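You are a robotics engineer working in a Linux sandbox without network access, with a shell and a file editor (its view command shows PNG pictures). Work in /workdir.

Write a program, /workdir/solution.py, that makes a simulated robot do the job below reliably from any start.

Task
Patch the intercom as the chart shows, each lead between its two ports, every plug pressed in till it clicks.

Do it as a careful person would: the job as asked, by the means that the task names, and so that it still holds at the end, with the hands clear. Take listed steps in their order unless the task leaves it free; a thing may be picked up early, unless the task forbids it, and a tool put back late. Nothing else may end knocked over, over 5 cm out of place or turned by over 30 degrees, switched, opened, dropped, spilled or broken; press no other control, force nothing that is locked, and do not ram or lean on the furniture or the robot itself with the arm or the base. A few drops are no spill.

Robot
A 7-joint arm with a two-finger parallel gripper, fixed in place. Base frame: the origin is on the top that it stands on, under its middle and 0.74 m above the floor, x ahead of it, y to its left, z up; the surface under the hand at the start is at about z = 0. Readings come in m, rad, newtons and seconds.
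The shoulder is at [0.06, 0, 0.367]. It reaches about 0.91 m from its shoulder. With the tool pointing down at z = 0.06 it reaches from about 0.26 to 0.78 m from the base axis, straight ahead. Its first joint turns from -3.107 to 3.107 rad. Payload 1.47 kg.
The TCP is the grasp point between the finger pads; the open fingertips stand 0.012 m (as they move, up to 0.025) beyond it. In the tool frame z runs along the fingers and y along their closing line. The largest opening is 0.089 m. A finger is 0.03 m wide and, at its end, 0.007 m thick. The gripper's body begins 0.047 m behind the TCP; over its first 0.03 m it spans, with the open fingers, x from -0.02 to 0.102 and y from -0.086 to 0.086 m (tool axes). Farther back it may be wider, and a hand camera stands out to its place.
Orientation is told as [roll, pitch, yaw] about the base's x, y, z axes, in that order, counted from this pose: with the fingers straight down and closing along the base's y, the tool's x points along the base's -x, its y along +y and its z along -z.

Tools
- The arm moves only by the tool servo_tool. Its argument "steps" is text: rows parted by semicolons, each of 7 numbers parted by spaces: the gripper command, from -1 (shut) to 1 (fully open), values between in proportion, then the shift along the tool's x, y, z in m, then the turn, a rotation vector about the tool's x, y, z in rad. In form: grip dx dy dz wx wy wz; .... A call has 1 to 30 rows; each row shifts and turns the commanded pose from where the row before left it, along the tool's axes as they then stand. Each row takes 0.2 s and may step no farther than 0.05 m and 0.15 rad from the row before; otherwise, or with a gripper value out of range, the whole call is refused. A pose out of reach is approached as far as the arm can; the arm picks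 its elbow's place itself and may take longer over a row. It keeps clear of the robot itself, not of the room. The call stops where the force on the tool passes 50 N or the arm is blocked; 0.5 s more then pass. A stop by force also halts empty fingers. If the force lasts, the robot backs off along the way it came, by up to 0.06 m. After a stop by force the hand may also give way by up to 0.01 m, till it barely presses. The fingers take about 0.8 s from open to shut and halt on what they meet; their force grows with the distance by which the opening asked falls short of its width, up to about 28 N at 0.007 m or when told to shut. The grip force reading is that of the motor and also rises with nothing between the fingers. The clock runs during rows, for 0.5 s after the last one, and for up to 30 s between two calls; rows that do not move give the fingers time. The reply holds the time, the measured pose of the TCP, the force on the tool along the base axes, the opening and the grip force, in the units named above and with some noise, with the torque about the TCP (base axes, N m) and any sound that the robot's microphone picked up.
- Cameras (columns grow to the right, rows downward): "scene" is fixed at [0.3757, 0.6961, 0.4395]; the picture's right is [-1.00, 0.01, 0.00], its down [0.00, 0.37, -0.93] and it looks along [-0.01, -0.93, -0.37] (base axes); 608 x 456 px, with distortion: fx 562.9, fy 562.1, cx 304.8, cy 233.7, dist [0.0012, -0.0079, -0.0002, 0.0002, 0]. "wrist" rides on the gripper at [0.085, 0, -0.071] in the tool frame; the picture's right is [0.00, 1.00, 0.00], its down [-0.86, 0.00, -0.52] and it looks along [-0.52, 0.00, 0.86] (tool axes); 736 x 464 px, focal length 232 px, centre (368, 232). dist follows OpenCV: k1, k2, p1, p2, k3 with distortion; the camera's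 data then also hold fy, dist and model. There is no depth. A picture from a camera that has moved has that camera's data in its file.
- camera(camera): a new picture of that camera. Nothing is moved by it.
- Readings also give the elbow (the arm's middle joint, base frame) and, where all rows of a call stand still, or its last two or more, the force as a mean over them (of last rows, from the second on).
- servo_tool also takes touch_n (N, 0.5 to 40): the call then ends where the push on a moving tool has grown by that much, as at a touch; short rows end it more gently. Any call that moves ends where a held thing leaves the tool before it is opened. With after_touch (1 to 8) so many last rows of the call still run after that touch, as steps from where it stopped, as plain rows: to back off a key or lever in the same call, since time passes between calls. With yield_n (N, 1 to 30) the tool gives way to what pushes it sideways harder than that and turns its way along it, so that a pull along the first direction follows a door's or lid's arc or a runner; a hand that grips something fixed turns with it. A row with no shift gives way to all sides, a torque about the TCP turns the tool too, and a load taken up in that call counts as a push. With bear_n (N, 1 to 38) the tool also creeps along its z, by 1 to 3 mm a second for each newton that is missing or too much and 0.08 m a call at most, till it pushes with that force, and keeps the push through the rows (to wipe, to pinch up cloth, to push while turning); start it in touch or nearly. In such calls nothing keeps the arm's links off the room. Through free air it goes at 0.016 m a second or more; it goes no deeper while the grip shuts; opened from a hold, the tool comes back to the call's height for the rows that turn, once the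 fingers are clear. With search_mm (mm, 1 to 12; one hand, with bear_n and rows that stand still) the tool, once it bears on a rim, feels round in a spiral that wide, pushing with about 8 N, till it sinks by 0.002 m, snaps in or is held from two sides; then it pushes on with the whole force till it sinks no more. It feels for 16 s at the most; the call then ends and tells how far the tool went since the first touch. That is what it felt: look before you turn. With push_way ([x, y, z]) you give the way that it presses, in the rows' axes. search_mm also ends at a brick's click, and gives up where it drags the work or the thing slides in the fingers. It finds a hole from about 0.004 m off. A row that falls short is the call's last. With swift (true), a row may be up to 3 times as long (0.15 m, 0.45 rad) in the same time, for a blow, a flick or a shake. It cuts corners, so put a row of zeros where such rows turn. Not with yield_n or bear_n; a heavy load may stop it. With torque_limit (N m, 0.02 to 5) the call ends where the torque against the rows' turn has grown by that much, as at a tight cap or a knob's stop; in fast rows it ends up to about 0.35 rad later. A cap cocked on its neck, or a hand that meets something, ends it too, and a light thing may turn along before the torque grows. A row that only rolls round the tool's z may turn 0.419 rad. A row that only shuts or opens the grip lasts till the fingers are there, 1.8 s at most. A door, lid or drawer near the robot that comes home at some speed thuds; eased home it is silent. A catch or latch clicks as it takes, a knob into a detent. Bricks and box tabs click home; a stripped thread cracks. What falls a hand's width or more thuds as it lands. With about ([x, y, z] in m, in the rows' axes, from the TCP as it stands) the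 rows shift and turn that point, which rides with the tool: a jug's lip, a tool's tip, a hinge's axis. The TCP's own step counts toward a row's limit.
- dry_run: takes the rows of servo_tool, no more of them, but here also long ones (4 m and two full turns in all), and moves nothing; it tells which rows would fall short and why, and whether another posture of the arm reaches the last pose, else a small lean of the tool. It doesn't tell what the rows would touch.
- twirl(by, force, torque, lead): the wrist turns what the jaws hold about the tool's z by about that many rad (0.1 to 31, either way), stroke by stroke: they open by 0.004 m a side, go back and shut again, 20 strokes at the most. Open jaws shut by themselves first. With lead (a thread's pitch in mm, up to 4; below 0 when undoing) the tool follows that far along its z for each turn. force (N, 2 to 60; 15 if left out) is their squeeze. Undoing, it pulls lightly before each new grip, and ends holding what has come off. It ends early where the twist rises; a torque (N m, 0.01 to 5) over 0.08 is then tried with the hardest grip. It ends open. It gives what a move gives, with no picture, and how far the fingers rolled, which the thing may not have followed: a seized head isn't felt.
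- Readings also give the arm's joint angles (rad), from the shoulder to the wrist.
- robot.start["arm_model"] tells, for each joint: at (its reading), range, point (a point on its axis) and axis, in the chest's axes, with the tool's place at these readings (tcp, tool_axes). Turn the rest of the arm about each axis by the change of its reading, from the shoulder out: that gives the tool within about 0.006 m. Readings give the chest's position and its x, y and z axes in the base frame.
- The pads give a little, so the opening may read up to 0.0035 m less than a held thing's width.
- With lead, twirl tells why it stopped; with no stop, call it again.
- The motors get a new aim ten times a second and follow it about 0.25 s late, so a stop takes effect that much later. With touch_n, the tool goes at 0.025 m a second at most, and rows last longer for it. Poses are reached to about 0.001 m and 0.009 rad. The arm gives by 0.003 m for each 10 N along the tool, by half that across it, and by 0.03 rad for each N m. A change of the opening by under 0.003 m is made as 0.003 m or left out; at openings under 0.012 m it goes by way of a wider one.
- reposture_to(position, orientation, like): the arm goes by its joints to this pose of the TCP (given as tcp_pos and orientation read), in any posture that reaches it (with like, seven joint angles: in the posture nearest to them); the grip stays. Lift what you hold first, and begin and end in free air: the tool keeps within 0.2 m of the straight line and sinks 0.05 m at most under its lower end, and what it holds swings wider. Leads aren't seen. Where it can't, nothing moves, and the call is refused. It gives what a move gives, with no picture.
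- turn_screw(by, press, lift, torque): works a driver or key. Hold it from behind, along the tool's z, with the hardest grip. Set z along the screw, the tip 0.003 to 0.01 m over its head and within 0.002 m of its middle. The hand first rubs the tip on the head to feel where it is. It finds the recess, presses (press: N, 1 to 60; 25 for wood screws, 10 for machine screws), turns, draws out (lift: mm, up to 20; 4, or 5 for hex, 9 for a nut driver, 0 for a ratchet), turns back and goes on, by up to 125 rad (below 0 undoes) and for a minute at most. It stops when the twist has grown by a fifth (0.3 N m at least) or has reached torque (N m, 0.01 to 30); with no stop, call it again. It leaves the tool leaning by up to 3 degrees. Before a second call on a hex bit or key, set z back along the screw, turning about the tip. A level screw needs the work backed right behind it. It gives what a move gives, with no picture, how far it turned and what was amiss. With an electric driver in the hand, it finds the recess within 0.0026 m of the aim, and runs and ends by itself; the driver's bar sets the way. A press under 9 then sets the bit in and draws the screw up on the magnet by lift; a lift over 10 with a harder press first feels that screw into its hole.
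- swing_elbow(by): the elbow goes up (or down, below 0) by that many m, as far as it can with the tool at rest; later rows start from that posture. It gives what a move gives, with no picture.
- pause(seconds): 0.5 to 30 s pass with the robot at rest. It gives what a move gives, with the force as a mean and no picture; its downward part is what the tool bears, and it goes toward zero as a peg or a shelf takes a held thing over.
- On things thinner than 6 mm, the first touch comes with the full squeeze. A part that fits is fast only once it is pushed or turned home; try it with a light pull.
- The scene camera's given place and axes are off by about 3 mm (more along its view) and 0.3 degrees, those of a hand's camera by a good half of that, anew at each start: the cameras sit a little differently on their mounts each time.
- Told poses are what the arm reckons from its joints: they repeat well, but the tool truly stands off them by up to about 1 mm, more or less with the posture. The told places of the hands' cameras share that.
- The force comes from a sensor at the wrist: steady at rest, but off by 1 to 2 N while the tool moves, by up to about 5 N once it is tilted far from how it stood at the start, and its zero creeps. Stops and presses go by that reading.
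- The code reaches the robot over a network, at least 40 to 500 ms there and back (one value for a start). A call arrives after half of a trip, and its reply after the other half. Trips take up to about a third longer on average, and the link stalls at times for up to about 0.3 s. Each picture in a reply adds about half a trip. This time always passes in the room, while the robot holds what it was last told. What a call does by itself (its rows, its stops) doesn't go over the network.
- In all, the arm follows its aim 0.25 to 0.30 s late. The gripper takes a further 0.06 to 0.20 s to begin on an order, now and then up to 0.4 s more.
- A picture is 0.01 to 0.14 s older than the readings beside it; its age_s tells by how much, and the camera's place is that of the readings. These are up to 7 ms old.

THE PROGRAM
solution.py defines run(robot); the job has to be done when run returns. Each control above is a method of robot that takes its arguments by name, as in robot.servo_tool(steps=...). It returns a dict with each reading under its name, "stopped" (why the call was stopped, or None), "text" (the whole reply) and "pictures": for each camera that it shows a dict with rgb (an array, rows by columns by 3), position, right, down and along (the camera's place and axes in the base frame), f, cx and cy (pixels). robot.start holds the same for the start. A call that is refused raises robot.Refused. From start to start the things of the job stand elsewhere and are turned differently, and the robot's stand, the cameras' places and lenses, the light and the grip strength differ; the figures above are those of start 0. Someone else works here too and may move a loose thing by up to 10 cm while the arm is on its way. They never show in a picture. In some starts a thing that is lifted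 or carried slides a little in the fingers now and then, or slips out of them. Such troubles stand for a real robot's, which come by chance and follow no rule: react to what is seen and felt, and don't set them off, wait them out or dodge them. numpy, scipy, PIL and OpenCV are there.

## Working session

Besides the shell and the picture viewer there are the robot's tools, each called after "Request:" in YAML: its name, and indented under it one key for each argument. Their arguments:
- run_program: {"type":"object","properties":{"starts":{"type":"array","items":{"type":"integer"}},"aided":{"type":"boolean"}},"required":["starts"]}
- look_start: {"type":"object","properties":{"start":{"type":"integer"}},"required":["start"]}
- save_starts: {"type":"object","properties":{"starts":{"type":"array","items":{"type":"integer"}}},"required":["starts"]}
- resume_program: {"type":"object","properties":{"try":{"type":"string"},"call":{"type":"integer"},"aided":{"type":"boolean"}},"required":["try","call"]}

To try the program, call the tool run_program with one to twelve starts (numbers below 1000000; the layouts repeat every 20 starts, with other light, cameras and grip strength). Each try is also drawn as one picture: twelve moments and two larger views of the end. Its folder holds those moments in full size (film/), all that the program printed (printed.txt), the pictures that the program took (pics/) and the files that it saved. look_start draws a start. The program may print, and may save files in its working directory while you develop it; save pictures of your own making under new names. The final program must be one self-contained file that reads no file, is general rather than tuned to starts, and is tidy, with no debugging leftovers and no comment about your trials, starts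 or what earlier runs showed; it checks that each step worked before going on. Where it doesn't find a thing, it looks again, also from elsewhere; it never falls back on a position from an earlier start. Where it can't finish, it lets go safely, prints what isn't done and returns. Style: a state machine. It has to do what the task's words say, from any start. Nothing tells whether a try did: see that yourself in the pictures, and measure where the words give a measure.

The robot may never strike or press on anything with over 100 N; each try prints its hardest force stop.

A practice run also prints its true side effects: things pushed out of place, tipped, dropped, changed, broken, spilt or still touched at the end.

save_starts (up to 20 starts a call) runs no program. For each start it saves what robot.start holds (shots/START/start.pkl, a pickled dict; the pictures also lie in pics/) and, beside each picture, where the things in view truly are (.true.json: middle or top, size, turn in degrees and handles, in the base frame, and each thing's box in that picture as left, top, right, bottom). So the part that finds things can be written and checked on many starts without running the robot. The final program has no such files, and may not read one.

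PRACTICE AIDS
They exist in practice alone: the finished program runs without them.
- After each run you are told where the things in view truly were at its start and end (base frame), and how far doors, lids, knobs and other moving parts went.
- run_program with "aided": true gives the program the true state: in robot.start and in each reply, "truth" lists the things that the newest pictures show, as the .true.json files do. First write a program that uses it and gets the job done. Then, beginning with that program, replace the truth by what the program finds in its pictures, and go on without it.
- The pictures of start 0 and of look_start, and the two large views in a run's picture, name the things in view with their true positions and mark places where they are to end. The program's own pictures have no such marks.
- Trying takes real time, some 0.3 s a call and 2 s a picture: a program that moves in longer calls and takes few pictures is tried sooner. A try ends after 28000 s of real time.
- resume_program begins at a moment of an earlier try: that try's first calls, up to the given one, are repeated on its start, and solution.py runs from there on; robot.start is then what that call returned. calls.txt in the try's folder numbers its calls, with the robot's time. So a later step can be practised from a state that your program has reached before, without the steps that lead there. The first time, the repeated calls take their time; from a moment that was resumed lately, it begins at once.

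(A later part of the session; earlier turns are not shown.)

```bash
cd /workdir; cat src/f_plugs.py
```

```text
# ------------------------------------------------------------------------------------ plugs and cables

NOSE_LENGTH = 0.014
BODY_MIDDLE = -0.0125
BODY_HALF = np.array([0.008, 0.007, 0.0125])
CABLE_RADIUS = 0.0022
PIVOT_BEHIND, PIVOT_ABOVE = 0.019, 0.003


class Plug:
    """A plug's pose: the origin is where its nose leaves the body, z along the nose, x across the wide side."""

    def __init__(self, origin, axes):
        self.origin, self.axes, self.nose = origin, axes, axes[:, 2]
        self.middle, self.tip = origin + BODY_MIDDLE * self.nose, origin + NOSE_LENGTH * self.nose
        self.block = Block(origin - 0.0105 * self.nose, axes, [0.008, 0.007, 0.0245])

    def carried(self, position, axes):
        """The plug that is at this pose in a tool frame."""
        return Plug(position + axes @ self.origin, axes @ self.axes)


class Grip:
    """How a plug sits in the fingers: the point (x, z) of the tool about which it turns, its slant off the fingers,
    and whether the fingers span its wide side."""

    def __init__(self, pivot, slant, wide):
        self.pivot, self.slant, self.wide = np.asarray(pivot, float), slant, wide

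    def plug(self):
        """The plug in the tool frame."""
        back, side, nose = turn([0, self.slant, 0]).T
        origin = np.array([self.pivot[0], 0, self.pivot[1]]) + PIVOT_BEHIND * nose - PIVOT_ABOVE * back
        return Plug(origin, np.column_stack([side, -back, nose] if self.wide else [back, side, nose]))

    def at(self, slant):
        return Grip(self.pivot, slant, self.wide)

    def lip(self):
        """The edge of the nose's tip on the camera's side, in the tool frame."""
        return self.plug().tip + (0.004 if self.wide else 0.0058) * turn([0, self.slant, 0])[:, 0]

    def moved(self, by):
        """The grip with the plug shifted by a vector of the tool frame."""
        return Grip(self.pivot + by[::2], self.slant, self.wide)

    def slid(self, along):
        return self.moved(along * self.plug().nose)


def cloud_with(held):
    """The hand's points and margins together with those of a plug in it."""
    points, margins = hand_cloud(0.016)
    return np.vstack([points, held.block.corners()]), np.append(margins, np.zeros(8))


def nose_axes(yaw, rise, roll):
    """Axes of plugs whose noses head toward `yaw`; with no rise and no roll they lie on a wide face."""
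    lying = np.array([[0, 0, 1.0], [1, 0, 0], [0, 1, 0]])
    return Rotation.from_euler("ZYX", np.column_stack([yaw, -rise, roll])).as_matrix() @ lying


def lying_axes(yaw):
    return nose_axes([yaw], np.zeros(1), [0])[0]


class Patch:
    """The pixels of a view round a spot: their rays, how far they are of one colour, and what they count for."""

    def __init__(self, view, colour, spot, cell, visible):
        sight = unit(spot - view.position)
        across = unit(np.cross(sight, view.axes[:, 0]))
        disc = grid(*[np.arange(-0.034, 0.0341, cell)] * 2)
        points = spot + disc[np.linalg.norm(disc, axis=1) < 0.034] @ np.array([across, np.cross(sight, across)])
        value, coloured = (view.sample(image, points[None])[0] for image in (view.colour[colour], view.coloured))
        weight = visible(view, points) * (1 - (coloured - value))
        kept = weight > 0.05
        self.camera, self.rays = view.position, unit(points[kept] - view.position).astype(np.float32)
        self.value, self.weight = value[kept], weight[kept].astype(np.float32)
        self.area, self.blur = (100 * cell) ** 2, float(max(cell, 2.0 * view.project(spot)[1] / view.f))

    def cover(self, middles, axes):
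        """For each pose of a plug, how far its coloured parts and its bare nose cover each pixel."""
        offset = self.camera - (middles - BODY_MIDDLE * axes[:, :, 2])
        ways = axes.transpose(2, 0, 1)
        way, moment = ((rows.astype(np.float32) @ self.rays.T) for rows in (ways, np.cross(ways, offset)))
        (x, y, z), slope = np.abs(way), 1 / np.sqrt(1.0001 - way ** 2)

        def part(width, height, back, front, rounding):
            middle, half = (back + front) / 2, (front - back) / 2 - rounding
            width, height = width - rounding, height - rounding
            gaps = (np.abs(moment[0] + middle * way[1]) - height * z - half * y,
                    np.abs(moment[1] - middle * way[0]) - width * z - half * x,
                    np.abs(moment[2]) - width * y - height * x)
            return ramp(rounding - np.maximum.reduce([gap * scale for gap, scale in zip(gaps, slope)]), self.blur)

        body = part(0.008, 0.007, -0.025, 0, 0.002)
        tail = np.maximum(part(0.0036, 0.0036, -0.035, -0.02, 0.0036), part(0.002, 0.002, -0.041, -0.02, 0.002))
        nose = part(0.0058, 0.004, 0, 0.014, 0.0005)
        nose = nose * np.where((offset * ways[2]).sum(1)[:, None] > 0, np.float32(1), 1 - body)
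        return np.maximum(body, tail) * (1 - nose), nose

    def gain(self, middles, axes):
        """How much better a plug at each pose explains the pixels than none does, in square centimetres."""
        coloured, nose = self.cover(middles, axes)
        return (coloured @ (self.weight * (2 * self.value - 1)) - 0.5 * nose @ (self.weight * self.value)) * self.area

    def misses(self, plug):
        return (self.cover(plug.middle[None], plug.axes[None])[0][0] - self.value) * np.sqrt(self.weight)

    def support(self, plug):
        """The area of the plug that is in sight, and the gain from it."""
        pose = plug.middle[None], plug.axes[None]
        return self.cover(*pose)[0][0] @ self.weight * self.area, self.gain(*pose)[0]


def refined(misses, start, steps):
    """Least squares from `start` over the values that have a step; the cost and the values."""
    moves = np.diag(steps)[np.flatnonzero(steps)]
    fit = least_squares(lambda change: misses(start + (change - 10) @ moves).astype(float), np.full(len(moves), 10.0),
                        diff_step=0.01, max_nfev=15)
    return fit.cost, start + (fit.x - 10) @ moves


def plug_spots(views, colour, site):
    """Points at which the views show something of this colour as thick as a plug, the likeliest first."""
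    depths = [cv2.distanceTransform(np.uint8(view.colour[colour] * view.clear > 0.5), cv2.DIST_L2, 5) for view in views]
    lifts, trials, lows = np.arange(0.007, 0.09, 0.003), [], []
    for view, depth in zip(views, depths):
        pixels = np.argwhere((depth > 1.9) & (depth >= cv2.dilate(depth, np.ones((7, 7)))))[:, ::-1]
        rays = unit(view.rays(pixels))
        reach = site.first_hit(view.position, rays)
        thick = depth[pixels[:, 1], pixels[:, 0]] / view.f * reach * (rays @ view.axes[:, 2])
        kept = (rays[:, 2] < -0.2) & (thick > 0.004)
        kept &= np.all([block.entry(view.position, rays) > reach for block in site.chart_blocks()[:1] + site.seated_blocks(colour)], 0)
        along = reach[kept, None] + lifts / rays[kept, 2:]
        trials.append((view.position + along[..., None] * rays[kept, None]).reshape(-1, 3))
        lows.append(np.tile(lifts, kept.sum()))
    points, score = np.vstack(trials), -3.0 * np.concatenate(lows)
    if not len(points):
        return []
    for view, depth in zip(views, depths):
        own, any_colour, clear, thick = (view.pick(image, points) for image in (view.colour[colour], view.coloured, view.clear, depth))
        thick = thick * view.project(points)[1] / view.f
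        known = clear * (1 - (any_colour - own)) * (1 - site.hidden(view.position, points, 0.008))
        score += known * (np.clip(thick / 0.003 - 1.1, -1.1, 1.2) - 2 * ramp(thick - 0.013, 0.004))
    for block in site.seated_blocks(colour):
        score[block.distance(points) < 0.006] = -1
    spots = []
    while len(spots) < 5 and score.max() > 0.15:
        spots.append(points[np.argmax(score)])
        score[np.linalg.norm(points - spots[-1], axis=1) < 0.014] = -1
    return spots


def fit_plug(views, colour, spot, site, taken):
    """The plug round a spot whose outline suits the views best, or None; `taken` are blocks of other plugs."""
    outline = np.vstack([grid(*[(-h, h) for h in BODY_HALF]), grid((-.0058, .0058), (-.004, .004), [0.0265])])
    hollows = np.vstack([box.ports for box in site.boxes]) - 0.007 * UP

    def visible(view, points):
        rays = unit(points - view.position)
        free = np.all([np.isinf(block.entry(view.position, rays)) for block in taken], 0)
        return view.pick(view.clear, points) * free * ~site.hidden(view.position, points, 0.012)

    def sunk(middles, axes):
        points = middles[:, None] + outline @ axes.transpose(0, 2, 1)
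        height = np.minimum.reduce([points[..., 2]] + [box.distance(points) for box in site.boxes])
        tips = middles + (NOSE_LENGTH - BODY_MIDDLE) * axes[:, :, 2]
        in_port = np.linalg.norm(tips[:, None] - hollows, axis=-1).min(1) < 0.007
        height[in_port & (axes[:, 2, 2] < -0.9), 8:] = 0
        return np.maximum(-height - 0.0005, 0)

    def score(rows):
        middles, axes = rows[:, :3], nose_axes(*rows[:, 3:].T)
        return sum(patch.gain(middles, axes) for patch in rough) - 150 * sunk(middles, axes).sum(1)

    def plug_at(row):
        axes = nose_axes(*row[3:, None])[0]
        return Plug(row[:3] - BODY_MIDDLE * axes[:, 2], axes)

    def misses(row):
        plug = plug_at(row)
        return np.concatenate([patch.misses(plug) for patch in fine] + [3000 * sunk(plug.middle[None], plug.axes[None])[0]])

    rough = [Patch(view, colour, spot, 0.002, visible) for view in views]
    turns = grid(np.radians(np.arange(0, 360, 20)), np.radians([-85, -65, -45, -20, 0, 25, 55]), np.radians([0, 45]))
    guess, gain = best_of(score, np.hstack([np.tile(spot, (len(turns), 1)), turns]), [.003, .003, .002, .2, .2, .3], 7, 150)
    if gain < 4:
        return None
    fine = [Patch(view, colour, guess[:3], 0.0009, visible) for view in views]
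    fits = [refined(misses, guess + [0, 0, 0, 0, 0, roll], [.001, .001, .001, .05, .05, .1]) for roll in (0, np.pi / 2)]
    if abs(guess[4]) < 0.3 and guess[2] < 0.013:
        cost, row = refined(misses, np.array([*guess[:2], BODY_HALF[1], guess[3], 0, 0]), [.001, .001, 0, .05, 0, 0])
        fits.append((cost - 6 * len(views), row))
    plug = plug_at(min(fits, key=lambda fit: fit[0])[1])
    areas, gains = np.array([patch.support(plug) for patch in fine]).T
    plug.info = areas, gains
    return plug if (areas > 2.5).sum() >= 2 and gains.sum() > 0.62 * areas.sum() else None


def find_plugs(views, colour, site, near):
    """The loose plugs of this colour that the views show round a point."""
    plugs, taken = [], site.seated_blocks(colour)
    for spot in plug_spots(views, colour, site):
        if len(taken) < 2 and np.linalg.norm(spot - near) < 0.08 and all(block.distance(spot) > 0.003 for block in taken):
            plug = fit_plug(views, colour, spot, site, taken)
            if plug:
                plugs.append(plug)
                taken.append(plug.block)
    return plugs


def fit_held(view, colour, grips):
    """The one of the grips at which a view shows the held plug's colour end at its nose; None if it shows no such edge."""
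    contrast = []
    for grip in grips:
        face = grid([BODY_HALF[int(grip.wide)]], (-0.003, 0, 0.003), np.arange(-0.0055, 0.006, 0.001))
        points = view.tcp + (grip.plug().origin + face @ turn([0, grip.slant, 0]).T) @ view.tool.T
        contrast.append(-2 * np.mean(view.sample(view.colour[colour], points[None])[0] * np.sign(face[:, 2])))
    return grips[np.argmax(contrast)] if max(contrast) > 0.4 else None


def shift_seen(views, colour, plug, site, ways):
    """How far along the given ways the views show the plug from where it should be; None if it is not there."""
    def visible(view, points):
        return view.pick(view.clear, points) * ~site.hidden(view.position, points, 0.012)

    def moved(amounts):
        return Plug(plug.origin + amounts @ ways, plug.axes)

    patches = [Patch(view, colour, plug.middle, 0.0009, visible) for view in views]
    _, amounts = refined(lambda row: np.concatenate([patch.misses(moved(row)) for patch in patches] + [row / 0.003]),
                         np.zeros(len(ways)), [0.001] * len(ways))
    area, gain = np.sum([patch.support(moved(amounts)) for patch in patches], 0)
    return amounts if gain >= 0.4 * area else None


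def clutter(views, site, plugs, around, reach, top):
    """By colour, the points round a place at which the views show leads besides the given plugs.

    What a pixel shows is put as low as the views allow, so that their rays do not meet in empty air."""
    steps = np.arange(-reach, reach, 0.003)
    points = around * [1, 1, 0] + grid(steps, steps, np.arange(0.002, top, 0.003))
    for view in views:
        empty = view.pick(view.clear * (cv2.dilate(view.coloured, np.ones((3, 3))) < 0.45), points) > 0
        empty[empty] = ~site.hidden(view.position, points[empty], 0.002)
        points = points[~empty]
    points = points[np.all([block.distance(points) > 0 for block in site.opaque()], 0) &
                    np.all([block.distance(points) > 0.008 for block in site.chart_blocks()[:1]], 0)]
    shown = np.array([[view.pick(cv2.dilate(view.colour[name], np.ones((3, 3))), points) > 0.45 for name in COLOURS] for view in views])
    shown &= np.array([(view.pick(view.clear, points) > 0) & ~site.hidden(view.position, points, 0.002) for view in views])[:, None]
    lift = np.minimum.reduce([points[:, 2]] + [box.distance(points) for box in site.boxes])
    fresh, label = [np.ones(view.grey.shape, np.uint8) for view in views], np.full(len(points), -1)
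    for view, image in zip(views, fresh):
        for plug in plugs:
            cv2.fillConvexPoly(image, cv2.convexHull(view.project(plug.block.corners())[0].astype(np.int32)), 0)
    screened = (lift < 0.0045) & np.any([plug.block.distance(points) < 0.01 for plug in plugs], 0)
    for low, high in ((0, 0.0045), (0.0045, 0.015), (0.015, 0.03), (0.03, top)):
        votes = sum(seen * view.pick(image, points) for seen, view, image in zip(shown, views, fresh))
        found = (lift > low) & (lift <= high) & (votes.max(0) >= 2 - screened)
        label[found] = votes.argmax(0)[found]
        for view, image in zip(views, fresh):
            for pixel in np.round(view.project(points[found])[0]).astype(int).tolist():
                cv2.circle(image, pixel, 3, 0, -1)
    return {name: points[label == index] for index, name in enumerate(COLOURS)}


def busy(views, site, points, width):
    """How much of any lead shows round each point in the latest view that sees it; one half where none does."""
    found = np.full(len(points), 0.5)
    for view in views:
        distance = cv2.distanceTransform(np.uint8(view.coloured < 0.5), cv2.DIST_L2, 3)
        seen = (view.pick(view.clear, points) > 0) & ~site.hidden(view.position, points, 0.004)
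        apart = view.pick(distance, points) * view.project(points)[1] / view.f
        found[seen] = np.clip(1 - apart / width, 0, 1)[seen]
    return found
```

```bash
cd /workdir; cat src/g_plans.py; cat dev/dbg.py; cat dev/mk.sh dev/build.sh dev/lg.py dev/seg.py
```

```text
# -------------------------------------------------------------------------------------------- plans

GRIP_PIVOT = (-0.010, 0.017)
SEATED_GAP = 0.0015
UPRIGHT_SLANTS = (0.04, 0.1, 0.16, 0.22, 0.28, 0.34)
WALL_BITE = 0.010
OVER_CABLES = 0.0054


class Grasp:
    """A way to take hold: the tool's pose and the opening on the way there. If it is on a plug that can then be stood
    up, the grip to expect; if it is on a cable, the way along that toward the plug."""

    def __init__(self, position, axes, opening, grip=None, toward=None):
        self.pose, self.opening, self.grip, self.toward = (position, axes), opening, grip, toward
        self.plug = self.style = None
        self.near = position - 0.035 * axes[:, 2], axes
        self.hover = self.near[0] + 0.03 * UP, axes


def feasible(site, grasps, spare=0.08, styles=STYLES):
    """Whether the hand can come down to each grasp and rise from it again; notes in which style of posture."""
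    positions, tools = stacked(grasp.pose for grasp in grasps)
    good = np.ones(len(grasps), bool)
    for opening in {grasp.opening for grasp in grasps}:
        for back, up in ((0, 0), (0.015, 0), (0.035, 0), (0.035, 0.03), (0.035, 0.08), (0, 0.04), (0, 0.09)):
            rows = np.flatnonzero(good & [grasp.opening == opening for grasp in grasps])
            if len(rows):
                good[rows] = site.clearance(positions[rows] - back * tools[rows, :, 2] + up * UP, tools[rows], hand_cloud(opening)) >= 0
    for style in styles:
        rows = np.flatnonzero(good & [grasp.style is None for grasp in grasps])
        for back, up in ((0, 0), (0.035, 0.03), (0, 0.1)):
            if len(rows):
                rows = rows[site.reachable(positions[rows] - back * tools[rows, :, 2] + up * UP, tools[rows], spare, style)[0]]
        for row in rows:
            grasps[row].style = style
    return np.array([grasp.style is not None for grasp in grasps])


def in_the_way(grasp, own, others):
    """The cost of the points of leads that would be under a finger or caught between the two."""
    count = 0
    for points, free, weight in ((own, 0.007, 1), (others, 0, 2)):
        x, y, z = ((points - grasp.pose[0]) @ grasp.pose[1]).T
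        count += weight * np.sum((np.abs(x) < FINGER_HALF_WIDTH + 0.002) & (z < FINGER_REACH + 0.002) & (z > -0.04)
                                 & (np.abs(y) < grasp.opening / 2 + 0.008) & (np.abs(y) >= free))
    return min(0.1 * count, 1.5) + 0.004 * count


def split(found, colour, plug):
    """The points of a lead, without those of the plug, and the points of all other leads."""
    others = np.vstack([points for name, points in found.items() if name != colour])
    return found[colour][plug.block.distance(found[colour]) > 0.005], others[plug.block.distance(others) > 0.001]


def slanted_grasp(plug, face, slant, opening=0.03, skew=0.0, floor=0.0007):
    """The grasp from behind a plug with the camera over one of its four faces and the fingertips above a floor.

    The fingers square up a skew as they shut."""
    back = plug.axes[:, 1 - face % 2] * (1 if face < 2 else -1)
    grip, axes = Grip(GRIP_PIVOT, slant, face % 2 == 0), tool_axes(turn(skew * back) @ plug.nose, back, slant)
    position = plug.middle - axes @ grip.plug().middle
    tips = position + grid((-FINGER_HALF_WIDTH, FINGER_HALF_WIDTH), (-opening / 2 - 0.007, opening / 2 + 0.007), [FINGER_REACH]) @ axes.T
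    lift = np.clip(floor - tips[:, 2].min(), 0, 0.0045) * UP
    return Grasp(position + lift, axes, opening, grip.moved(-lift @ axes))


def plug_grasps(site, plug, own, others):
    """Grasps after which the plug can be stood up, each with its cost."""
    slants = [0.55, 0.7, 0.85, 1.0, 1.13] + [0.04, 0.2] * bool(plug.nose[2] < -0.9)
    manners = {(0.03, 0): 0, (0.024, 0): 0.25, (0.03, -0.17): 0.35, (0.03, 0.17): 0.35, (0.027, 0, OVER_CABLES): 0.55}
    options = []
    for face, slant, manner in itertools.product(range(4), slants, manners):
        grasp = slanted_grasp(plug, face, slant, *manner)
        sideways, down = abs(grasp.pose[1][2, 1]), -grasp.pose[1][2, 2]
        if down > 0.45 and sideways < 0.75:
            options.append((abs(slant - 0.75) + 4 * max(slant - 0.9, 0) + sideways + 0.3 * (face % 2) + manners[manner]
                            + in_the_way(grasp, own, others), grasp))
    return list(itertools.compress(options, feasible(site, [grasp for _, grasp in options]))) if options else []


def pinches(site, point, along, depth, opening):
    """Grasps from above across something long, with the fingertips `depth` under a point of it if there is room."""
    ground = max([0] + [box.height for box in site.boxes if box.distance(point * [1, 1, 0] + box.height * UP) < 0.004])
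    for yaw, lean in itertools.product(bearing(along) + np.array([0, np.pi]), (0, -0.3, 0.3, -0.55, 0.55)):
        axes = pointing_down(yaw, lean)
        corner = axes @ [np.sign(lean) * (FINGER_HALF_WIDTH - 0.005), 0, FINGER_REACH]
        low = max(point[2] - depth, ground + 0.0006) + 0.005 * abs(np.sin(lean))
        yield Grasp(np.array([*point[:2], low]) - corner, axes, opening)


def shifting_grasps(site, colour, plug, found):
    """Grasps on a plug, or else on its cable, that serve to move it; each with its cost."""
    own, others = split(found, colour, plug)
    manners = {(0.006, 0.03): 0, (0.006, 0.024): 0.25, (0.0015, 0.027): 0.3} if abs(plug.nose[2]) < 0.9 else {}
    options = [(cost, grasp) for manner, cost in manners.items() for grasp in pinches(site, plug.middle, plug.nose, *manner)]
    cable = own[np.all([block.distance(own) > 0.05 for block in site.seated_blocks(colour)] + [plug.block.distance(own) > 0.014], 0)]
    for point in cable[np.unique(np.round(cable / 0.012), axis=0, return_index=True)[1]]:
        piece = own[np.linalg.norm(own - point, axis=1) < 0.011]
        spread, ways = np.linalg.eigh(np.cov(piece.T)) if len(piece) > 5 else (np.ones(3), np.eye(3))
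        if spread[2] > 2.5 * spread[1] and abs(ways[2, 2]) < 0.7:
            for grasp in pinches(site, piece.mean(0), ways[:, 2], 0.007, 0.018):
                grasp.toward = ways[:, 2] * np.copysign(1, ways[:, 2] @ (plug.middle - point))
                options.append((0.8 + 12 * np.linalg.norm(point - plug.origin + 0.055 * plug.nose), grasp))
    options = sorted([(cost + 1 + grasp.pose[1][2, 2] + 0.05 * abs(site.chain.roll(*grasp.pose)) + in_the_way(grasp, own, others), grasp)
                      for cost, grasp in options], key=lambda option: option[0])[:200]
    return list(itertools.compress(options, feasible(site, [grasp for _, grasp in options]))) if options else []


def resting_places(site, views, now, port, anchor):
    """Plugs as they could lie on open table, easy to grasp and with the cable drawn out behind; the handiest first."""
    polar = grid(np.arange(0.2, 0.62, 0.025), np.arange(-2.0, 2.0, 0.07))
    spots = site.chain.foot + polar[:, :1] * np.array([heading(angle) for angle in polar[:, 1]]) + BODY_HALF[1] * UP
    solid = site.boxes + STAND + site.chart_blocks() + [Block(site.between_boxes(), site.boxes[0].axes, [0.1, 0.135, 1])]
    kept = np.all([block.distance(spots * [1, 1, 0] + min(block.middle[2], 0.1) * UP) > 0.05 for block in solid], 0)
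    kept &= np.linalg.norm(spots - (port if anchor is None else anchor), axis=1) < (0.45 if anchor is None else TETHER + 0.01)
    tail, length = (now.middle - 0.16 * now.nose, 0.18) if anchor is None else (anchor, TETHER)
    spots, options = spots[kept], []
    for spot, crowded in zip(spots, busy(views, site, spots, 0.045)):
        cost = 0.6 * np.linalg.norm(spot - now.middle) + 0.4 * np.linalg.norm(spot - port) + 0.3 * crowded
        cost += 1.5 * max(length - np.linalg.norm(spot - tail), 0)
        for bend in (0, -0.35, 0.35, -0.7, 0.7, -1.1, 1.1, -1.57, 1.57):
            yaw = bearing(spot - tail) + bend
            options.append((cost + 0.2 * bend ** 2 + 0.04 * abs(wrap(yaw - bearing(now.nose))), spot, yaw))
    options.sort(key=lambda option: option[0])
    for first in range(0, min(len(options), 900), 30):
        plugs = [Plug(spot - BODY_MIDDLE * axes[:, 2], axes) for _, spot, yaw in options[first:first + 30]
                 for axes in map(lying_axes, yaw + np.array([0, -0.3, 0.3]))]
        good = feasible(site, [slanted_grasp(plug, 0, 0.85) for plug in plugs], 0.12).reshape(-1, 3).all(1)
        yield from itertools.compress(plugs[::3], good)


def laying_pose(held, place):
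    """The tool's pose at which a held plug is just over the table at a place, and as level as it can be."""
    forward = np.sign(held.nose[0]) if abs(held.nose[0]) > 0.3 else 1
    axes = pointing_down(bearing(forward * place.nose), forward * np.clip(np.arccos(held.nose[2]) - np.pi / 2, -0.7, 0.5))
    lowest = (cloud_with(held)[0] @ axes[2]).min()
    return at_height((place.middle - axes @ held.middle, axes), 0.001 - lowest)


def seated_plug(site, key):
    box = site.boxes[key[0]]
    return Plug(box.ports[key[1]] + SEATED_GAP * UP, np.column_stack([box.axes[:, 1], box.axes[:, 0], -UP]))


def seating_pose(site, key, grip, yaw):
    """The tool's pose at which the held plug is home in a port."""
    axes = pointing_down(yaw, grip.slant)
    return seated_plug(site, key).origin - axes @ grip.plug().origin, axes


def seatings(site, key, grip, slants=UPRIGHT_SLANTS):
    """The (slant, yaw) at which the hand can bring a plug home in a port, the most upright first."""
    yaws = site.boxes[key[0]].pose[2] + np.array([0, np.pi]) + (0 if grip.wide else np.pi / 2)
    options = list(itertools.product(slants, yaws))
    positions, tools = stacked(seating_pose(site, key, grip.at(slant), yaw) for slant, yaw in options)
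    good = np.all([site.clearance(positions + up * UP, tools, hand_cloud(0.024)) >= 0 for up in (0, 0.03, 0.07)], 0)
    for up in (-0.006, 0.04, 0.12):
        good &= site.reachable(positions + up * UP, tools, 0.03)[0]
    return list(itertools.compress(options, good))


def hindrances(site, key):
    """The ports whose plugs would leave the hand no way to this one."""
    grip, before, found = Grip(GRIP_PIVOT, 0, True), site.seated, set()
    for other in itertools.product([1 - key[0]], range(max(key[1] - 1, 0), min(key[1] + 2, 5))):
        site.seated = {other: None}
        if len(seatings(site, key, grip)) < 2:
            found.add(other)
    site.seated = before
    return found


class Pivot:
    """A place on a box's wall against which the hand turns the plug in its fingers."""

    def __init__(self, spot, inward, lean):
        self.spot, self.inward, self.axes = spot, inward, pointing_down(bearing(inward), lean)

    def pose(self, grip, press):
        """The tool's pose with the nose's lip `press` beyond the wall."""
        return self.spot + press * self.inward - self.axes @ grip.lip(), self.axes

    def slant_felt(self, grip, position, axes):
        """The plug's slant, if its lip touches the wall with the tool at this pose."""
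        slants = np.linspace(-0.4, 1.4, 91)
        beyond = [(position + axes @ grip.at(slant).lip() - self.spot) @ self.inward for slant in slants]
        return float(np.interp(0, beyond, slants))


def pivots(site, views, grip, goal, start, key, anchor, failed):
    """Places at which the plug can be turned to the goal slant, the handiest first."""
    roll, port, options = site.chain.roll, site.boxes[key[0]].ports[key[1]], []
    final = roll(*stacked(seating_pose(site, key, grip.at(goal), yaw) for _, yaw in seatings(site, key, grip, [goal])))
    for box in site.boxes:
        for axis, side, lean in itertools.product((0, 1), (-1, 1), {0, max(goal - 0.04, 0)}):
            outward, reach = side * box.axes[:, axis], box.half[1 - axis] - 0.015
            inner = axis == 0 and outward @ (site.between_boxes() - box.middle) > 0
            for along in np.linspace(-reach, reach, 2 * int(reach / 0.015) + 1):
                spot = box.middle + box.half[axis] * outward + along * box.axes[:, 1 - axis] + (box.half[2] - WALL_BITE) * UP
                place = Pivot(spot, -outward, lean)
                turning = abs(roll(spot, place.axes) - roll(*start)) + np.abs(final - roll(spot, place.axes)).min()
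                if anchor is None or np.linalg.norm(spot - anchor) < TETHER - 0.03:
                    options.append((0.2 * inner + np.linalg.norm(spot - port) + np.linalg.norm(spot - start[0]) + 0.05 * turning
                                    + 0.3 * sum(np.linalg.norm(spot - other) < 0.035 for other in failed) - 0.1 * lean, place))
    edges = np.array([place.spot + (WALL_BITE + 0.001) * UP for _, place in options])
    order = np.argsort([cost for cost, _ in options] + 0.2 * busy(views, site, edges, 0.02))
    for chunk in np.array_split(order, 1 + len(order) // 15):
        places = [options[index][1] for index in chunk]
        tools, good = np.array([place.axes for place in places]), np.ones(len(places), bool)
        for slant, press, up in ((grip.slant, -0.01, 0), (grip.slant, -0.01, 0.05), (grip.slant, -0.01, 0.11),
                                 ((grip.slant + goal) / 2, 0.003, 0.002), (goal, 0.004, 0), (goal, -0.008, 0.05)):
            positions = np.array([place.pose(grip.at(slant), press)[0] for place in places]) + up * UP
            good &= site.clearance(positions, tools, cloud_with(grip.at(slant).plug()) if press < 0 else hand_cloud(0.016)) >= 0
            good &= site.reachable(positions, tools, 0.06)[0]
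        yield from itertools.compress(places, good)




# ---- dev hooks
import pickle,time,traceback
np.set_printoptions(precision=3,suppress=True,linewidth=200)
LOG=open('log.txt','w',buffering=1)
G={'n':0,'truth':[],'calls':0,'state':''}
def log(*a): print(*a,file=LOG)
def tplugs(col):
    out=[]
    for t in G['truth'] or []:
        if t['name']==col+' plug':
            y=np.radians(t['yaw']-90); ti=np.radians(t['tilt'])
            for s in (1,-1):
                n=s*np.sin(ti)*heading(y)-np.cos(ti)*UP
                out.append((np.array(t['centre'])+0.0105*n,n))
    return out
class Spy:
    def __init__(s,r): s.r=r; s.start=r.start; s.Refused=r.Refused
    def __getattr__(s,name):
        def f(**k):
            G['calls']+=1
            try: r=getattr(s.r,name)(**k)
            except s.r.Refused as e: log('      REFUSED',name,str(e)[:200]); raise
            if name=='camera': G['pic']=r; G['truth']=r.get('truth')
            elif name!='dry_run':
                o={a:b for a,b in k.items() if a in('touch_n','bear_n','search_mm')}
                log(f"      #{G['calls']} {name[:6]} t{r['time']:.0f} n{k.get('steps','').count(';')+1}",o or '',np.array(r['tcp_pos']),'F',np.round(r['wrist_force'],1),'w',r['gripper_width'],'J',round(r['joint angles'][2],1),round(r['joint angles'][4],1),round(r['joint angles'][6],1),(r['stopped'] or '')[:110],r.get('heard') or '')
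                if r.get('heard'): G.setdefault('heard',[]).append(str(r['heard'])[:5])
            return r
        return f
_pic=Pilot.picture
def pic(self):
    v=_pic(self); r=G['pic']; d=dict(r['pictures']['wrist']); d['read']={k:x for k,x in self.arm.reply.items() if k not in('pictures','truth')}
    d.update(truth=r.get('truth'),mount=self.mount,white=self.white,boxes=[b.pose for b in self.site.boxes],chart=self.site.chart,seated=dict(self.site.seated),colour=self.colour)
    name=f"{G['n']:03d}_{G['state']}_{self.colour}"; pickle.dump(d,open(name+'.pkl','wb')); G['n']+=1; log('      pic',name); return v
Pilot.picture=pic
_fp=find_plugs
def find_plugs(views,colour,site,near):
    P=_fp(views,colour,site,near); T=tplugs(colour)
    if not P: log('   no plug near',near,'truth',[(o.round(3),n.round(2)) for o,n in T[::2]])
    for p in P:
        e=''
        if T: o,n=min(T,key=lambda t:np.linalg.norm(t[0]-p.origin)+.02*np.linalg.norm(t[1]-p.nose)); e=f"err {((p.origin-o)*1000).round(1)} {np.degrees(np.arccos(np.clip(n@p.nose,-1,1))):.0f}deg"
        log('   plug',p.middle,'nose',p.nose.round(2),'x.up',round(p.axes[2,0],2),e,np.round(p.info[0],1),np.round(p.info[1],1))
    return P
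_fp_held=fit_held
def fit_held(view,colour,grips):
    g=_fp_held(view,colour,grips); T=tplugs(colour); e=''; grip=grips[len(grips)//2]
    if T:
        pl=grip.plug().carried(view.tcp,view.tool)
        o,n=min(T,key=lambda t:np.linalg.norm(t[0]-pl.origin)+.05*np.linalg.norm(t[1]-pl.nose)); o=(o-view.tcp)@view.tool; n=n@view.tool
        e=f"true pv {((o-.019*n+.003*np.array([n[2],0,-n[0]]))*1000).round(1)} sl {np.arctan2(n[0],n[2]):.2f} tiperr {((grip.plug().tip-o-.014*n)*1000).round(1)}"
    log('   held',(grip.pivot*1000).round(1),round(grip.slant,2),'seen',None if g is None else f'{(g.pivot*1000).round(1)} {g.slant:.2f}',e); return g
_ss=shift_seen
def shift_seen(*a):
    r=_ss(*a); log('   shift',None if r is None else (r*1000).round(1)); return r
_pg=plug_grasps
def plug_grasps(*a):
    r=_pg(*a); b=sorted(r,key=lambda o:o[0])[:2]; log('   grasps',len(r),[(round(float(c),2),g.grip.slant,g.opening,g.grip.wide,g.style) for c,g in b]); return r
_sg=shifting_grasps
def shifting_grasps(*a):
    r=_sg(*a); b=sorted(r,key=lambda o:o[0])[:2]; log('   shifting',len(r),[(round(float(c),2),g.toward is None) for c,g in b]); return r
_rt=Site.carriage
def rt(self,start,goal,*a,**k):
    r=_rt(self,start,goal,*a,**k)
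    if r is None: log('      no route',start[0],goal[0],round(float(yaw_of(goal[1])),2))
    return r
Site.carriage=rt
_sw=Site.swing
def sw(self,start,goal,style):
    r=_sw(self,start,goal,style)
    if r is None: log('      no route (swing)',start,goal[0],round(float(yaw_of(goal[1])),2))
    return r
Site.swing=sw
_tw=Job.turn_on_wall
def tw(self,place,goal,idle):
    log('   wall',place.spot,'grip',(self.grip.pivot*1000).round(1),round(self.grip.slant,2),'goal',goal); _tw(self,place,goal,idle); log('   turned',round(self.grip.slant,2))
Job.turn_on_wall=tw
SHORT=dict(FIND_BOXES='B',MEASURE_BOXES='M',READ_CHART='C',CHOOSE='',FIND_PLUG='f',GRASP='g',MOVE_LEAD='m',STAND_UP='s',BRING='b',PRESS='p',SWEEP='w',SHOVE='V',RELEASE='R',PUT_DOWN='d',INSPECT='I')
def work(self):
    state=State.FIND_BOXES; trace=''; t0=time.time()
    if RESUME is not None:
        d=pickle.loads(bytes.fromhex(RESUME)); state=State[d.pop('state')]; s=d.pop('site'); self.arm.grip=d.pop('jaw')
        self.site.boxes=[Box(p,n) for p,n in zip(s[0],('room','exchange'))]; self.site.chart,self.site.seated=s[1:]
        g=d.pop('grip'); self.grip=g and Grip(*g); self.__dict__.update(d)
    try:
      while state is not State.DONE:
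        self.visits[state]+=1; self.rounds[state]+=1; G['state']=state.name.lower()
        log(f"== {state.name} {self.colour} {self.port} call {G['calls']} t {self.arm.reply['time']:.0f} real {time.time()-t0:.0f}")
        d={k:getattr(self,k) for k in('mount','white','wiring','hindrances','last_seen','attempts','colour','port','seating_axes')}
        d.update(state=state.name,jaw=self.arm.grip,site=([b.pose for b in self.site.boxes],self.site.chart,dict(self.site.seated)),grip=self.grip and (self.grip.pivot,self.grip.slant,self.grip.wide))
        pickle.dump(d,open(f"state_{G['calls']:04d}.st",'wb'))
        if state is State.FIND_PLUG: trace+=' '+self.colour[0].upper()+str(self.port[0])+':'
        trace+=SHORT.get(state.name,'?')
        if time.time()-t0>LIMIT or len(self.site.seated)>=STOP_AT and state is State.CHOOSE and STOP_AT<10: break
        state=getattr(self,state.name.lower())()
    except Exception: print(traceback.format_exc()[-900:])
    print(trace,'| seated',len(self.site.seated),f"t {self.arm.reply['time']:.0f} real {time.time()-t0:.0f}",collections.Counter(G.get('heard',[])))
Job.work=work
_run=run
def run(robot): Job(Spy(robot)).work()
#!/bin/sh
# mk.sh LIMIT STOP_AT [state file]
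cd /workdir; { echo; echo "LIMIT=${1:-3000}; STOP_AT=${2:-10}"; if [ -n "$3" ]; then python3 -c "print('RESUME=%r'%open('$3','rb').read().hex())"; else echo "RESUME=None"; fi; } > dev/cfg.py
sh dev/build.sh dev/cfg.py dev/dbg.py
#!/bin/sh
cat /workdir/src/[a-y]_*.py "$@" > /workdir/solution.py && python3 -c "import ast;ast.parse(open('/workdir/solution.py').read())"
import sys,re,glob
# lg.py run from_call to_call [v]
d=glob.glob(f'/workdir/runs/{sys.argv[1]}')[0]; a=int(sys.argv[2]) if len(sys.argv)>2 else 0; b=int(sys.argv[3]) if len(sys.argv)>3 else 1e9; v=len(sys.argv)>4
call=0; out=''; nr=0; pics=[]
for l in open(d+'/log.txt'):
    l=l.rstrip(); m=re.search(r'#(\d+) ',l) or re.search(r' call (\d+)',l)
    if m: call=int(m.group(1))
    if not a<=call<=b: continue
    l=re.sub(r'np\.float\d\d|array|, dtype=float32','',l); l=re.sub(r'\s+',' ',l).replace('[ ','[').replace(' ]',']')
    l=l.replace('the force on the tool changed by as much as was asked','TOUCH').replace('stopped in row','row').replace('it sank and bears again, or is held from two sides','SANK').replace("'touch_n': ",'T').replace('servo_ ','')
    l=re.sub(r'; the? ?c?o?m?m?.*?( snap| thud| click|$)',r'\1',l)
    if 'no route' in l: nr+=1; last=l; continue
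    if nr: print('  ',last,'x',nr); nr=0
    if l.startswith(' pic'): 
        pics.append(l[5:8]); continue
    if l.startswith('== CHOOSE'): continue
    if l.startswith(' #') and not v and not ('row' in l or 'thud' in l): continue
    print((('['+','.join(pics)+']') if pics else '')+l[:230]); pics=[]
import sys,re
# seg.py RUN : attempts with call ranges and pics
import glob
d=glob.glob(f'/workdir/runs/{sys.argv[1]}')[0]; out=[]
S=dict(FIND_PLUG='f',GRASP='g',MOVE_LEAD='m',STAND_UP='s',BRING='b',PRESS='p',SWEEP='w',SHOVE='V',RELEASE='R',PUT_DOWN='d',INSPECT='I')
for l in open(d+'/log.txt'):
    m=re.match(r'== (\w+) (\w+) \((\d), (\d)\) call (\d+)',l)
    if m:
        if m[1]=='FIND_PLUG': out.append([m[2][0].upper()+m[3],int(m[5]),'',None])
        if out: out[-1][2]+=S.get(m[1],'' if m[1]=='CHOOSE' else '?')
    m=re.match(r'\s+pic (\d+)',l)
    if m and out and out[-1][3] is None: out[-1][3]=int(m[1])
print(' '.join(f'{a}@{b}/p{d}:{c}' for a,b,c,d in out if len(sys.argv)>2 or c!='fgssbwpR'))
```

```bash
cd /workdir; cat dev/t_cl.py dev/t_v.py dev/t_c.py dev/t_pl.py dev/common.py; python3 dev/lg.py 018_start4 305 440 | cut -c1-200
```

```text
from common import *
run=sys.argv[1]; V=pics(run,*map(int,sys.argv[2:])); col=V[0].raw['colour']; site=full_site(run,V[0])
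sp=plug_spots(V,col,site); P=find_plugs(V,col,site,sp[0]); m=np.mean([p.middle for p in P],0) if P else sp[0]
t=time.time(); F=clutter(V,site,P,m,.1,.1); print(time.time()-t,{k:len(x) for k,x in F.items()},[v.position-m for v in V])
ims=[]
for v in V:
    im,pr=crop(v,m,120,2)
    for p in P: draw_plug(im,pr,p)
    ims.append(im)
for ax in (0,1):
    im=np.zeros((480,480,3),np.uint8)
    for k,x in F.items(): dots(im,(x-m)[:,[1,0] if ax==0 else [0,2]]*[-2300,-2300]+240,PAINT[k])
    for p in P: hull(im,(p.block.corners()-m)[:,[1,0] if ax==0 else [0,2]]*[-2300,-2300]+240,(255,255,255))
    ims.append(im)
sheet(ims,3)
from common import *
run=sys.argv[1]; ns=[int(a) for a in sys.argv[2:]]
sheet([bright(v.rgb) for v in pics(run,*ns)],2)
from common import *
# t_c.py run x y z H cols n...
run=sys.argv[1]; X=np.array([float(a) for a in sys.argv[2:5]]); H=int(sys.argv[5]); cols=int(sys.argv[6]); ims=[]
for n,v in zip(sys.argv[7:],pics(run,*map(int,sys.argv[7:]))):
    im,pr=crop(v,X,H,max(1,180//H)); im=np.ascontiguousarray(im); cv2.putText(im,n,(4,16),0,.6,(255,0,255),2); ims.append(im)
sheet(ims,cols)
from common import *
run=sys.argv[1]; V=pics(run,*map(int,sys.argv[2:])); col=V[0].raw['colour']; site=full_site(run,V[0])
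sp=plug_spots(V,col,site); P=find_plugs(V,col,site,sp[0]); F=clutter(V,site,P,P[0].middle,.1,.1)
for p in P:
    t=time.time(); r=sorted(plug_grasps(site,p,*split(F,col,p)),key=lambda o:o[0]); print(p.middle,p.nose,time.time()-t,[(round(float(c),2),g.grip.slant,g.opening,g.grip.wide,(g.grip.pivot*1000).round(1)) for c,g in r[:4]])
    t=time.time(); r=sorted(shifting_grasps(site,col,p,F),key=lambda o:o[0]); print('  shift',time.time()-t,[(round(float(c),2),g.opening,g.toward is None) for c,g in r[:4]])
    anc=next((site.boxes[b].ports[k] for (b,k),c in site.seated.items() if c==col),None)
    t=time.time(); print('  rest',anc,[(q.middle[:2].round(2),q.nose[:2].round(1)) for q in itertools.islice(resting_places(site,V,p,site.between_boxes(),anc),3)],time.time()-t)
import sys,pickle,time,glob,os
exec(''.join(open(f).read() for f in sorted(glob.glob('/workdir/src/[a-y]_*.py'))))
np.set_printoptions(precision=3,suppress=True,linewidth=200)
def loadv(f):
    p=pickle.load(open(f,'rb')); r=p['read']
    v=View(p,np.array(r['tcp_pos']),Rotation.from_euler('xyz',r['orientation']).as_matrix()@TOOL_AT_ZERO,r['gripper_width']); v.truth=p['truth']; return v
S12=(0,1,2,3,4,5,8,9,10,13,17,19)
PAINT={'red':(255,0,0),'orange':(255,128,0),'yellow':(255,255,0),'green':(0,255,0),'blue':(0,80,255)}
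def paint(v): return np.clip(sum(v.colour[k][...,None]*np.array(c) for k,c in PAINT.items())+0.2*v.grey[...,None],0,255).astype(np.uint8)
def bright(im): return cv2.convertScaleAbs(im,alpha=min(2.2,235/np.percentile(im,97)))
def sheet(ims,cols,f='/workdir/dev/v.png'):
    H=max(i.shape[0] for i in ims);W=max(i.shape[1] for i in ims); o=np.zeros((-(-len(ims)//cols)*H,cols*W,3),np.uint8)
    for i,im in enumerate(ims): o[i//cols*H:i//cols*H+im.shape[0],i%cols*W:i%cols*W+im.shape[1]]=im
    cv2.imwrite(f,o[...,::-1])
def loadfull(f):
    p=pickle.load(open(f,'rb')); v=loadv(f); v.remount(p['mount'])
    if p['white'] is not None: v.sort_colours(p['white'])
    v.raw=p; return v
def true_plugs(truth,col):
    out=[]
    for t in truth or []:
        if t['name']==col+' plug':
            y=np.radians(t['yaw']-90); ti=np.radians(t['tilt']); n=np.sin(ti)*heading(y)-np.cos(ti)*UP
            out.append((np.array(t['centre'])+0.0105*n,n))
    return out
def crop(v,X,H=40,S=5,img=None):
    c=v.project(X)[0]; M=np.array([[S,0,-(c[0]-H)*S],[0,S,-(c[1]-H)*S]])
    im=cv2.warpAffine(v.rgb if img is None else img,M,(2*H*S,2*H*S),flags=cv2.INTER_CUBIC)
    return (bright(im) if img is None else im),lambda P:((v.project(P)[0]-c+H)*S)
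def hull(im,uv,col): cv2.polylines(im,[cv2.convexHull((uv*16).astype(np.int32))],True,col,1,cv2.LINE_AA,4)
def site_of(v):
    s=Site(None); s.boxes=[Box(p,n) for p,n in zip(v.raw['boxes'],('room','exchange'))]; s.chart=v.raw['chart']; s.seated=v.raw.get('seated',{}); return s
def draw_plug(im,pr,p,col=(255,255,255)):
    hull(im,pr(p.origin+grid((-.008,.008),(-.007,.007),(-.025,0))@p.axes.T),col); hull(im,pr(p.origin+grid((-.00585,.00585),(-.004,.004),(.014,0))@p.axes.T),(0,255,255))
def pics(run,*ns): return [loadfull(glob.glob(f'/workdir/runs/{run}/{n:03d}_*.pkl')[0]) for n in ns]
def full_site(run,v):
    s=site_of(v); n=int(run.split('start')[1])%20; s.chain=Chain(pickle.load(open(f'/workdir/shots/{n}/start.pkl','rb'))); return s
def dots(im,uv,col):
    for u in uv: cv2.circle(im,tuple(np.round(u).astype(int).tolist()),1,col,-1)
== RELEASE yellow (1, 2) call 305 t 645 real 1014
== FIND_PLUG blue (1, 1) call 309 t 653 real 1027
[049,050,051,052] plug [0.215 -0.357 0.01] nose [0.78 -0.59 -0.22] x.up 0.06 err [0.7 1.3 0.5] 1deg [2.8 5.5 4.8] [2.5 4.9 4.]
 grasps 0 []
 shifting 1 [(1.1, False)]
== GRASP blue (1, 1) call 317 t 663 real 1040
== MOVE_LEAD blue (1, 1) call 321 t 675 real 1053
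 #326 t702 n3 {T3} [0.341 -0.544 0.024] F [0. -1. 1.1] w 0.0033 J -0.0 0.0 0.1 row 3: TOUCH
== FIND_PLUG blue (1, 1) call 329 t 709 real 1125
[053,054,055] plug [0.286 -0.435 0.01] nose [0.99 -0.14 0.01] x.up 0.54 err [-0.1 1. -0.2] 0deg [4. 5.2 5.5] [2.3 4.4 4.8]
 grasps 0 []
 shifting 149 [(0.05, True), (0.09, True)]
== GRASP blue (1, 1) call 335 t 718 real 1136
[056] shift [0.1 0.2]
== MOVE_LEAD blue (1, 1) call 340 t 732 real 1147
 #345 t749 n3 {T3} [0.442 -0.462 0.028] F [-0.4 -1.4 1.6] w 0.0207 J -0.1 0.1 -0.3 row 3: TOUCH
== FIND_PLUG blue (1, 1) call 348 t 755 real 1191
[057,058,059] plug [0.327 -0.407 0.01] nose [0.98 0.19 0.02] x.up 0.83 err [0.4 0.6 0.] 1deg [4.9 5.3 5.4] [3.8 4.8 4.5]
 grasps 0 []
 shifting 120 [(0.06, True), (0.1, True)]
== GRASP blue (1, 1) call 355 t 764 real 1203
[060] shift [0.1 0.4]
== MOVE_LEAD blue (1, 1) call 360 t 776 real 1215
 #365 t793 n3 {T3} [0.444 -0.463 0.029] F [-0.1 -1.3 1.8] w 0.0207 J -0.1 0.2 -0.3 row 3: TOUCH
== FIND_PLUG blue (1, 1) call 368 t 799 real 1256
[061,062,063] plug [0.354 -0.377 0.01] nose [0.91 0.42 0.01] x.up 0.85 err [0.6 1.1 0.2] 1deg [5.2 5.4 5.3] [4.1 4.7 4.3]
 grasps 0 []
 shifting 124 [(0.22, True), (0.23, True)]
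== GRASP blue (1, 1) call 375 t 809 real 1271
[064] shift [-0.2 -0.5]
== MOVE_LEAD blue (1, 1) call 380 t 821 real 1283
 #387 t845 n3 {T3} [0.452 -0.417 0.034] F [-0.7 -0.5 1.3] w 0.0207 J 0.0 1.5 1.0 row 3: TOUCH
== FIND_PLUG blue (1, 1) call 390 t 852 real 1338
[065,066,067] plug [0.397 -0.405 0.009] nose [0.96 0.3 0.01] x.up 0.49 err [0.5 0.9 -0.4] 1deg [5.2 5.3 5.6] [4.5 4.8 4.8]
 grasps 0 []
 shifting 107 [(0.06, True), (0.1, True)]
== GRASP blue (1, 1) call 397 t 862 real 1350
[068] shift [-0.2 -0.]
== MOVE_LEAD blue (1, 1) call 401 t 875 real 1360
 #406 t890 n3 {T3} [0.442 -0.463 0.029] F [-0.7 -1.2 1.3] w 0.02 J -0.2 0.2 -0.3 row 3: TOUCH
== FIND_PLUG blue (1, 1) call 409 t 896 real 1400
[069,070,071] plug [0.327 -0.379 0.011] nose [0.93 0.37 0.03] x.up 0.76 err [0.8 1. 1.] 2deg [5.1 5.6 5.2] [3.8 4.8 4.5]
 grasps 0 []
 shifting 93 [(0.07, True), (0.09, True)]
== GRASP blue (1, 1) call 416 t 906 real 1413
[072] shift [-0. 0.2]
== MOVE_LEAD blue (1, 1) call 421 t 918 real 1422
== FIND_PLUG red (1, 0) call 429 t 946 real 1468
[073,074,075] plug [0.322 0.118 0.007] nose [-0.96 0.26 0.] x.up 0.0 err [-1. 0.2 0.] 0deg [5.7 5.9 4.9] [4.9 5.2 4.2]
 plug [0.333 0.158 0.007] nose [-0.97 0.25 0.] x.up 0.0 err [-0.3 -0.6 0.] 0deg [5.8 5.9 4.7] [4.9 5.1 3.7]
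 grasps 24 [(0.05, 0.7, 0.03, True, (0.55, 1)), (0.1, 0.85, 0.03, True, (0.55, 1))]
 grasps 25 [(0.05, 0.7, 0.03, True, (0, 1)), (0.1, 0.85, 0.03, True, (0, 1))]
== GRASP red (1, 0) call 435 t 955 real 1478
[076] shift [0.4 -0.3]
```

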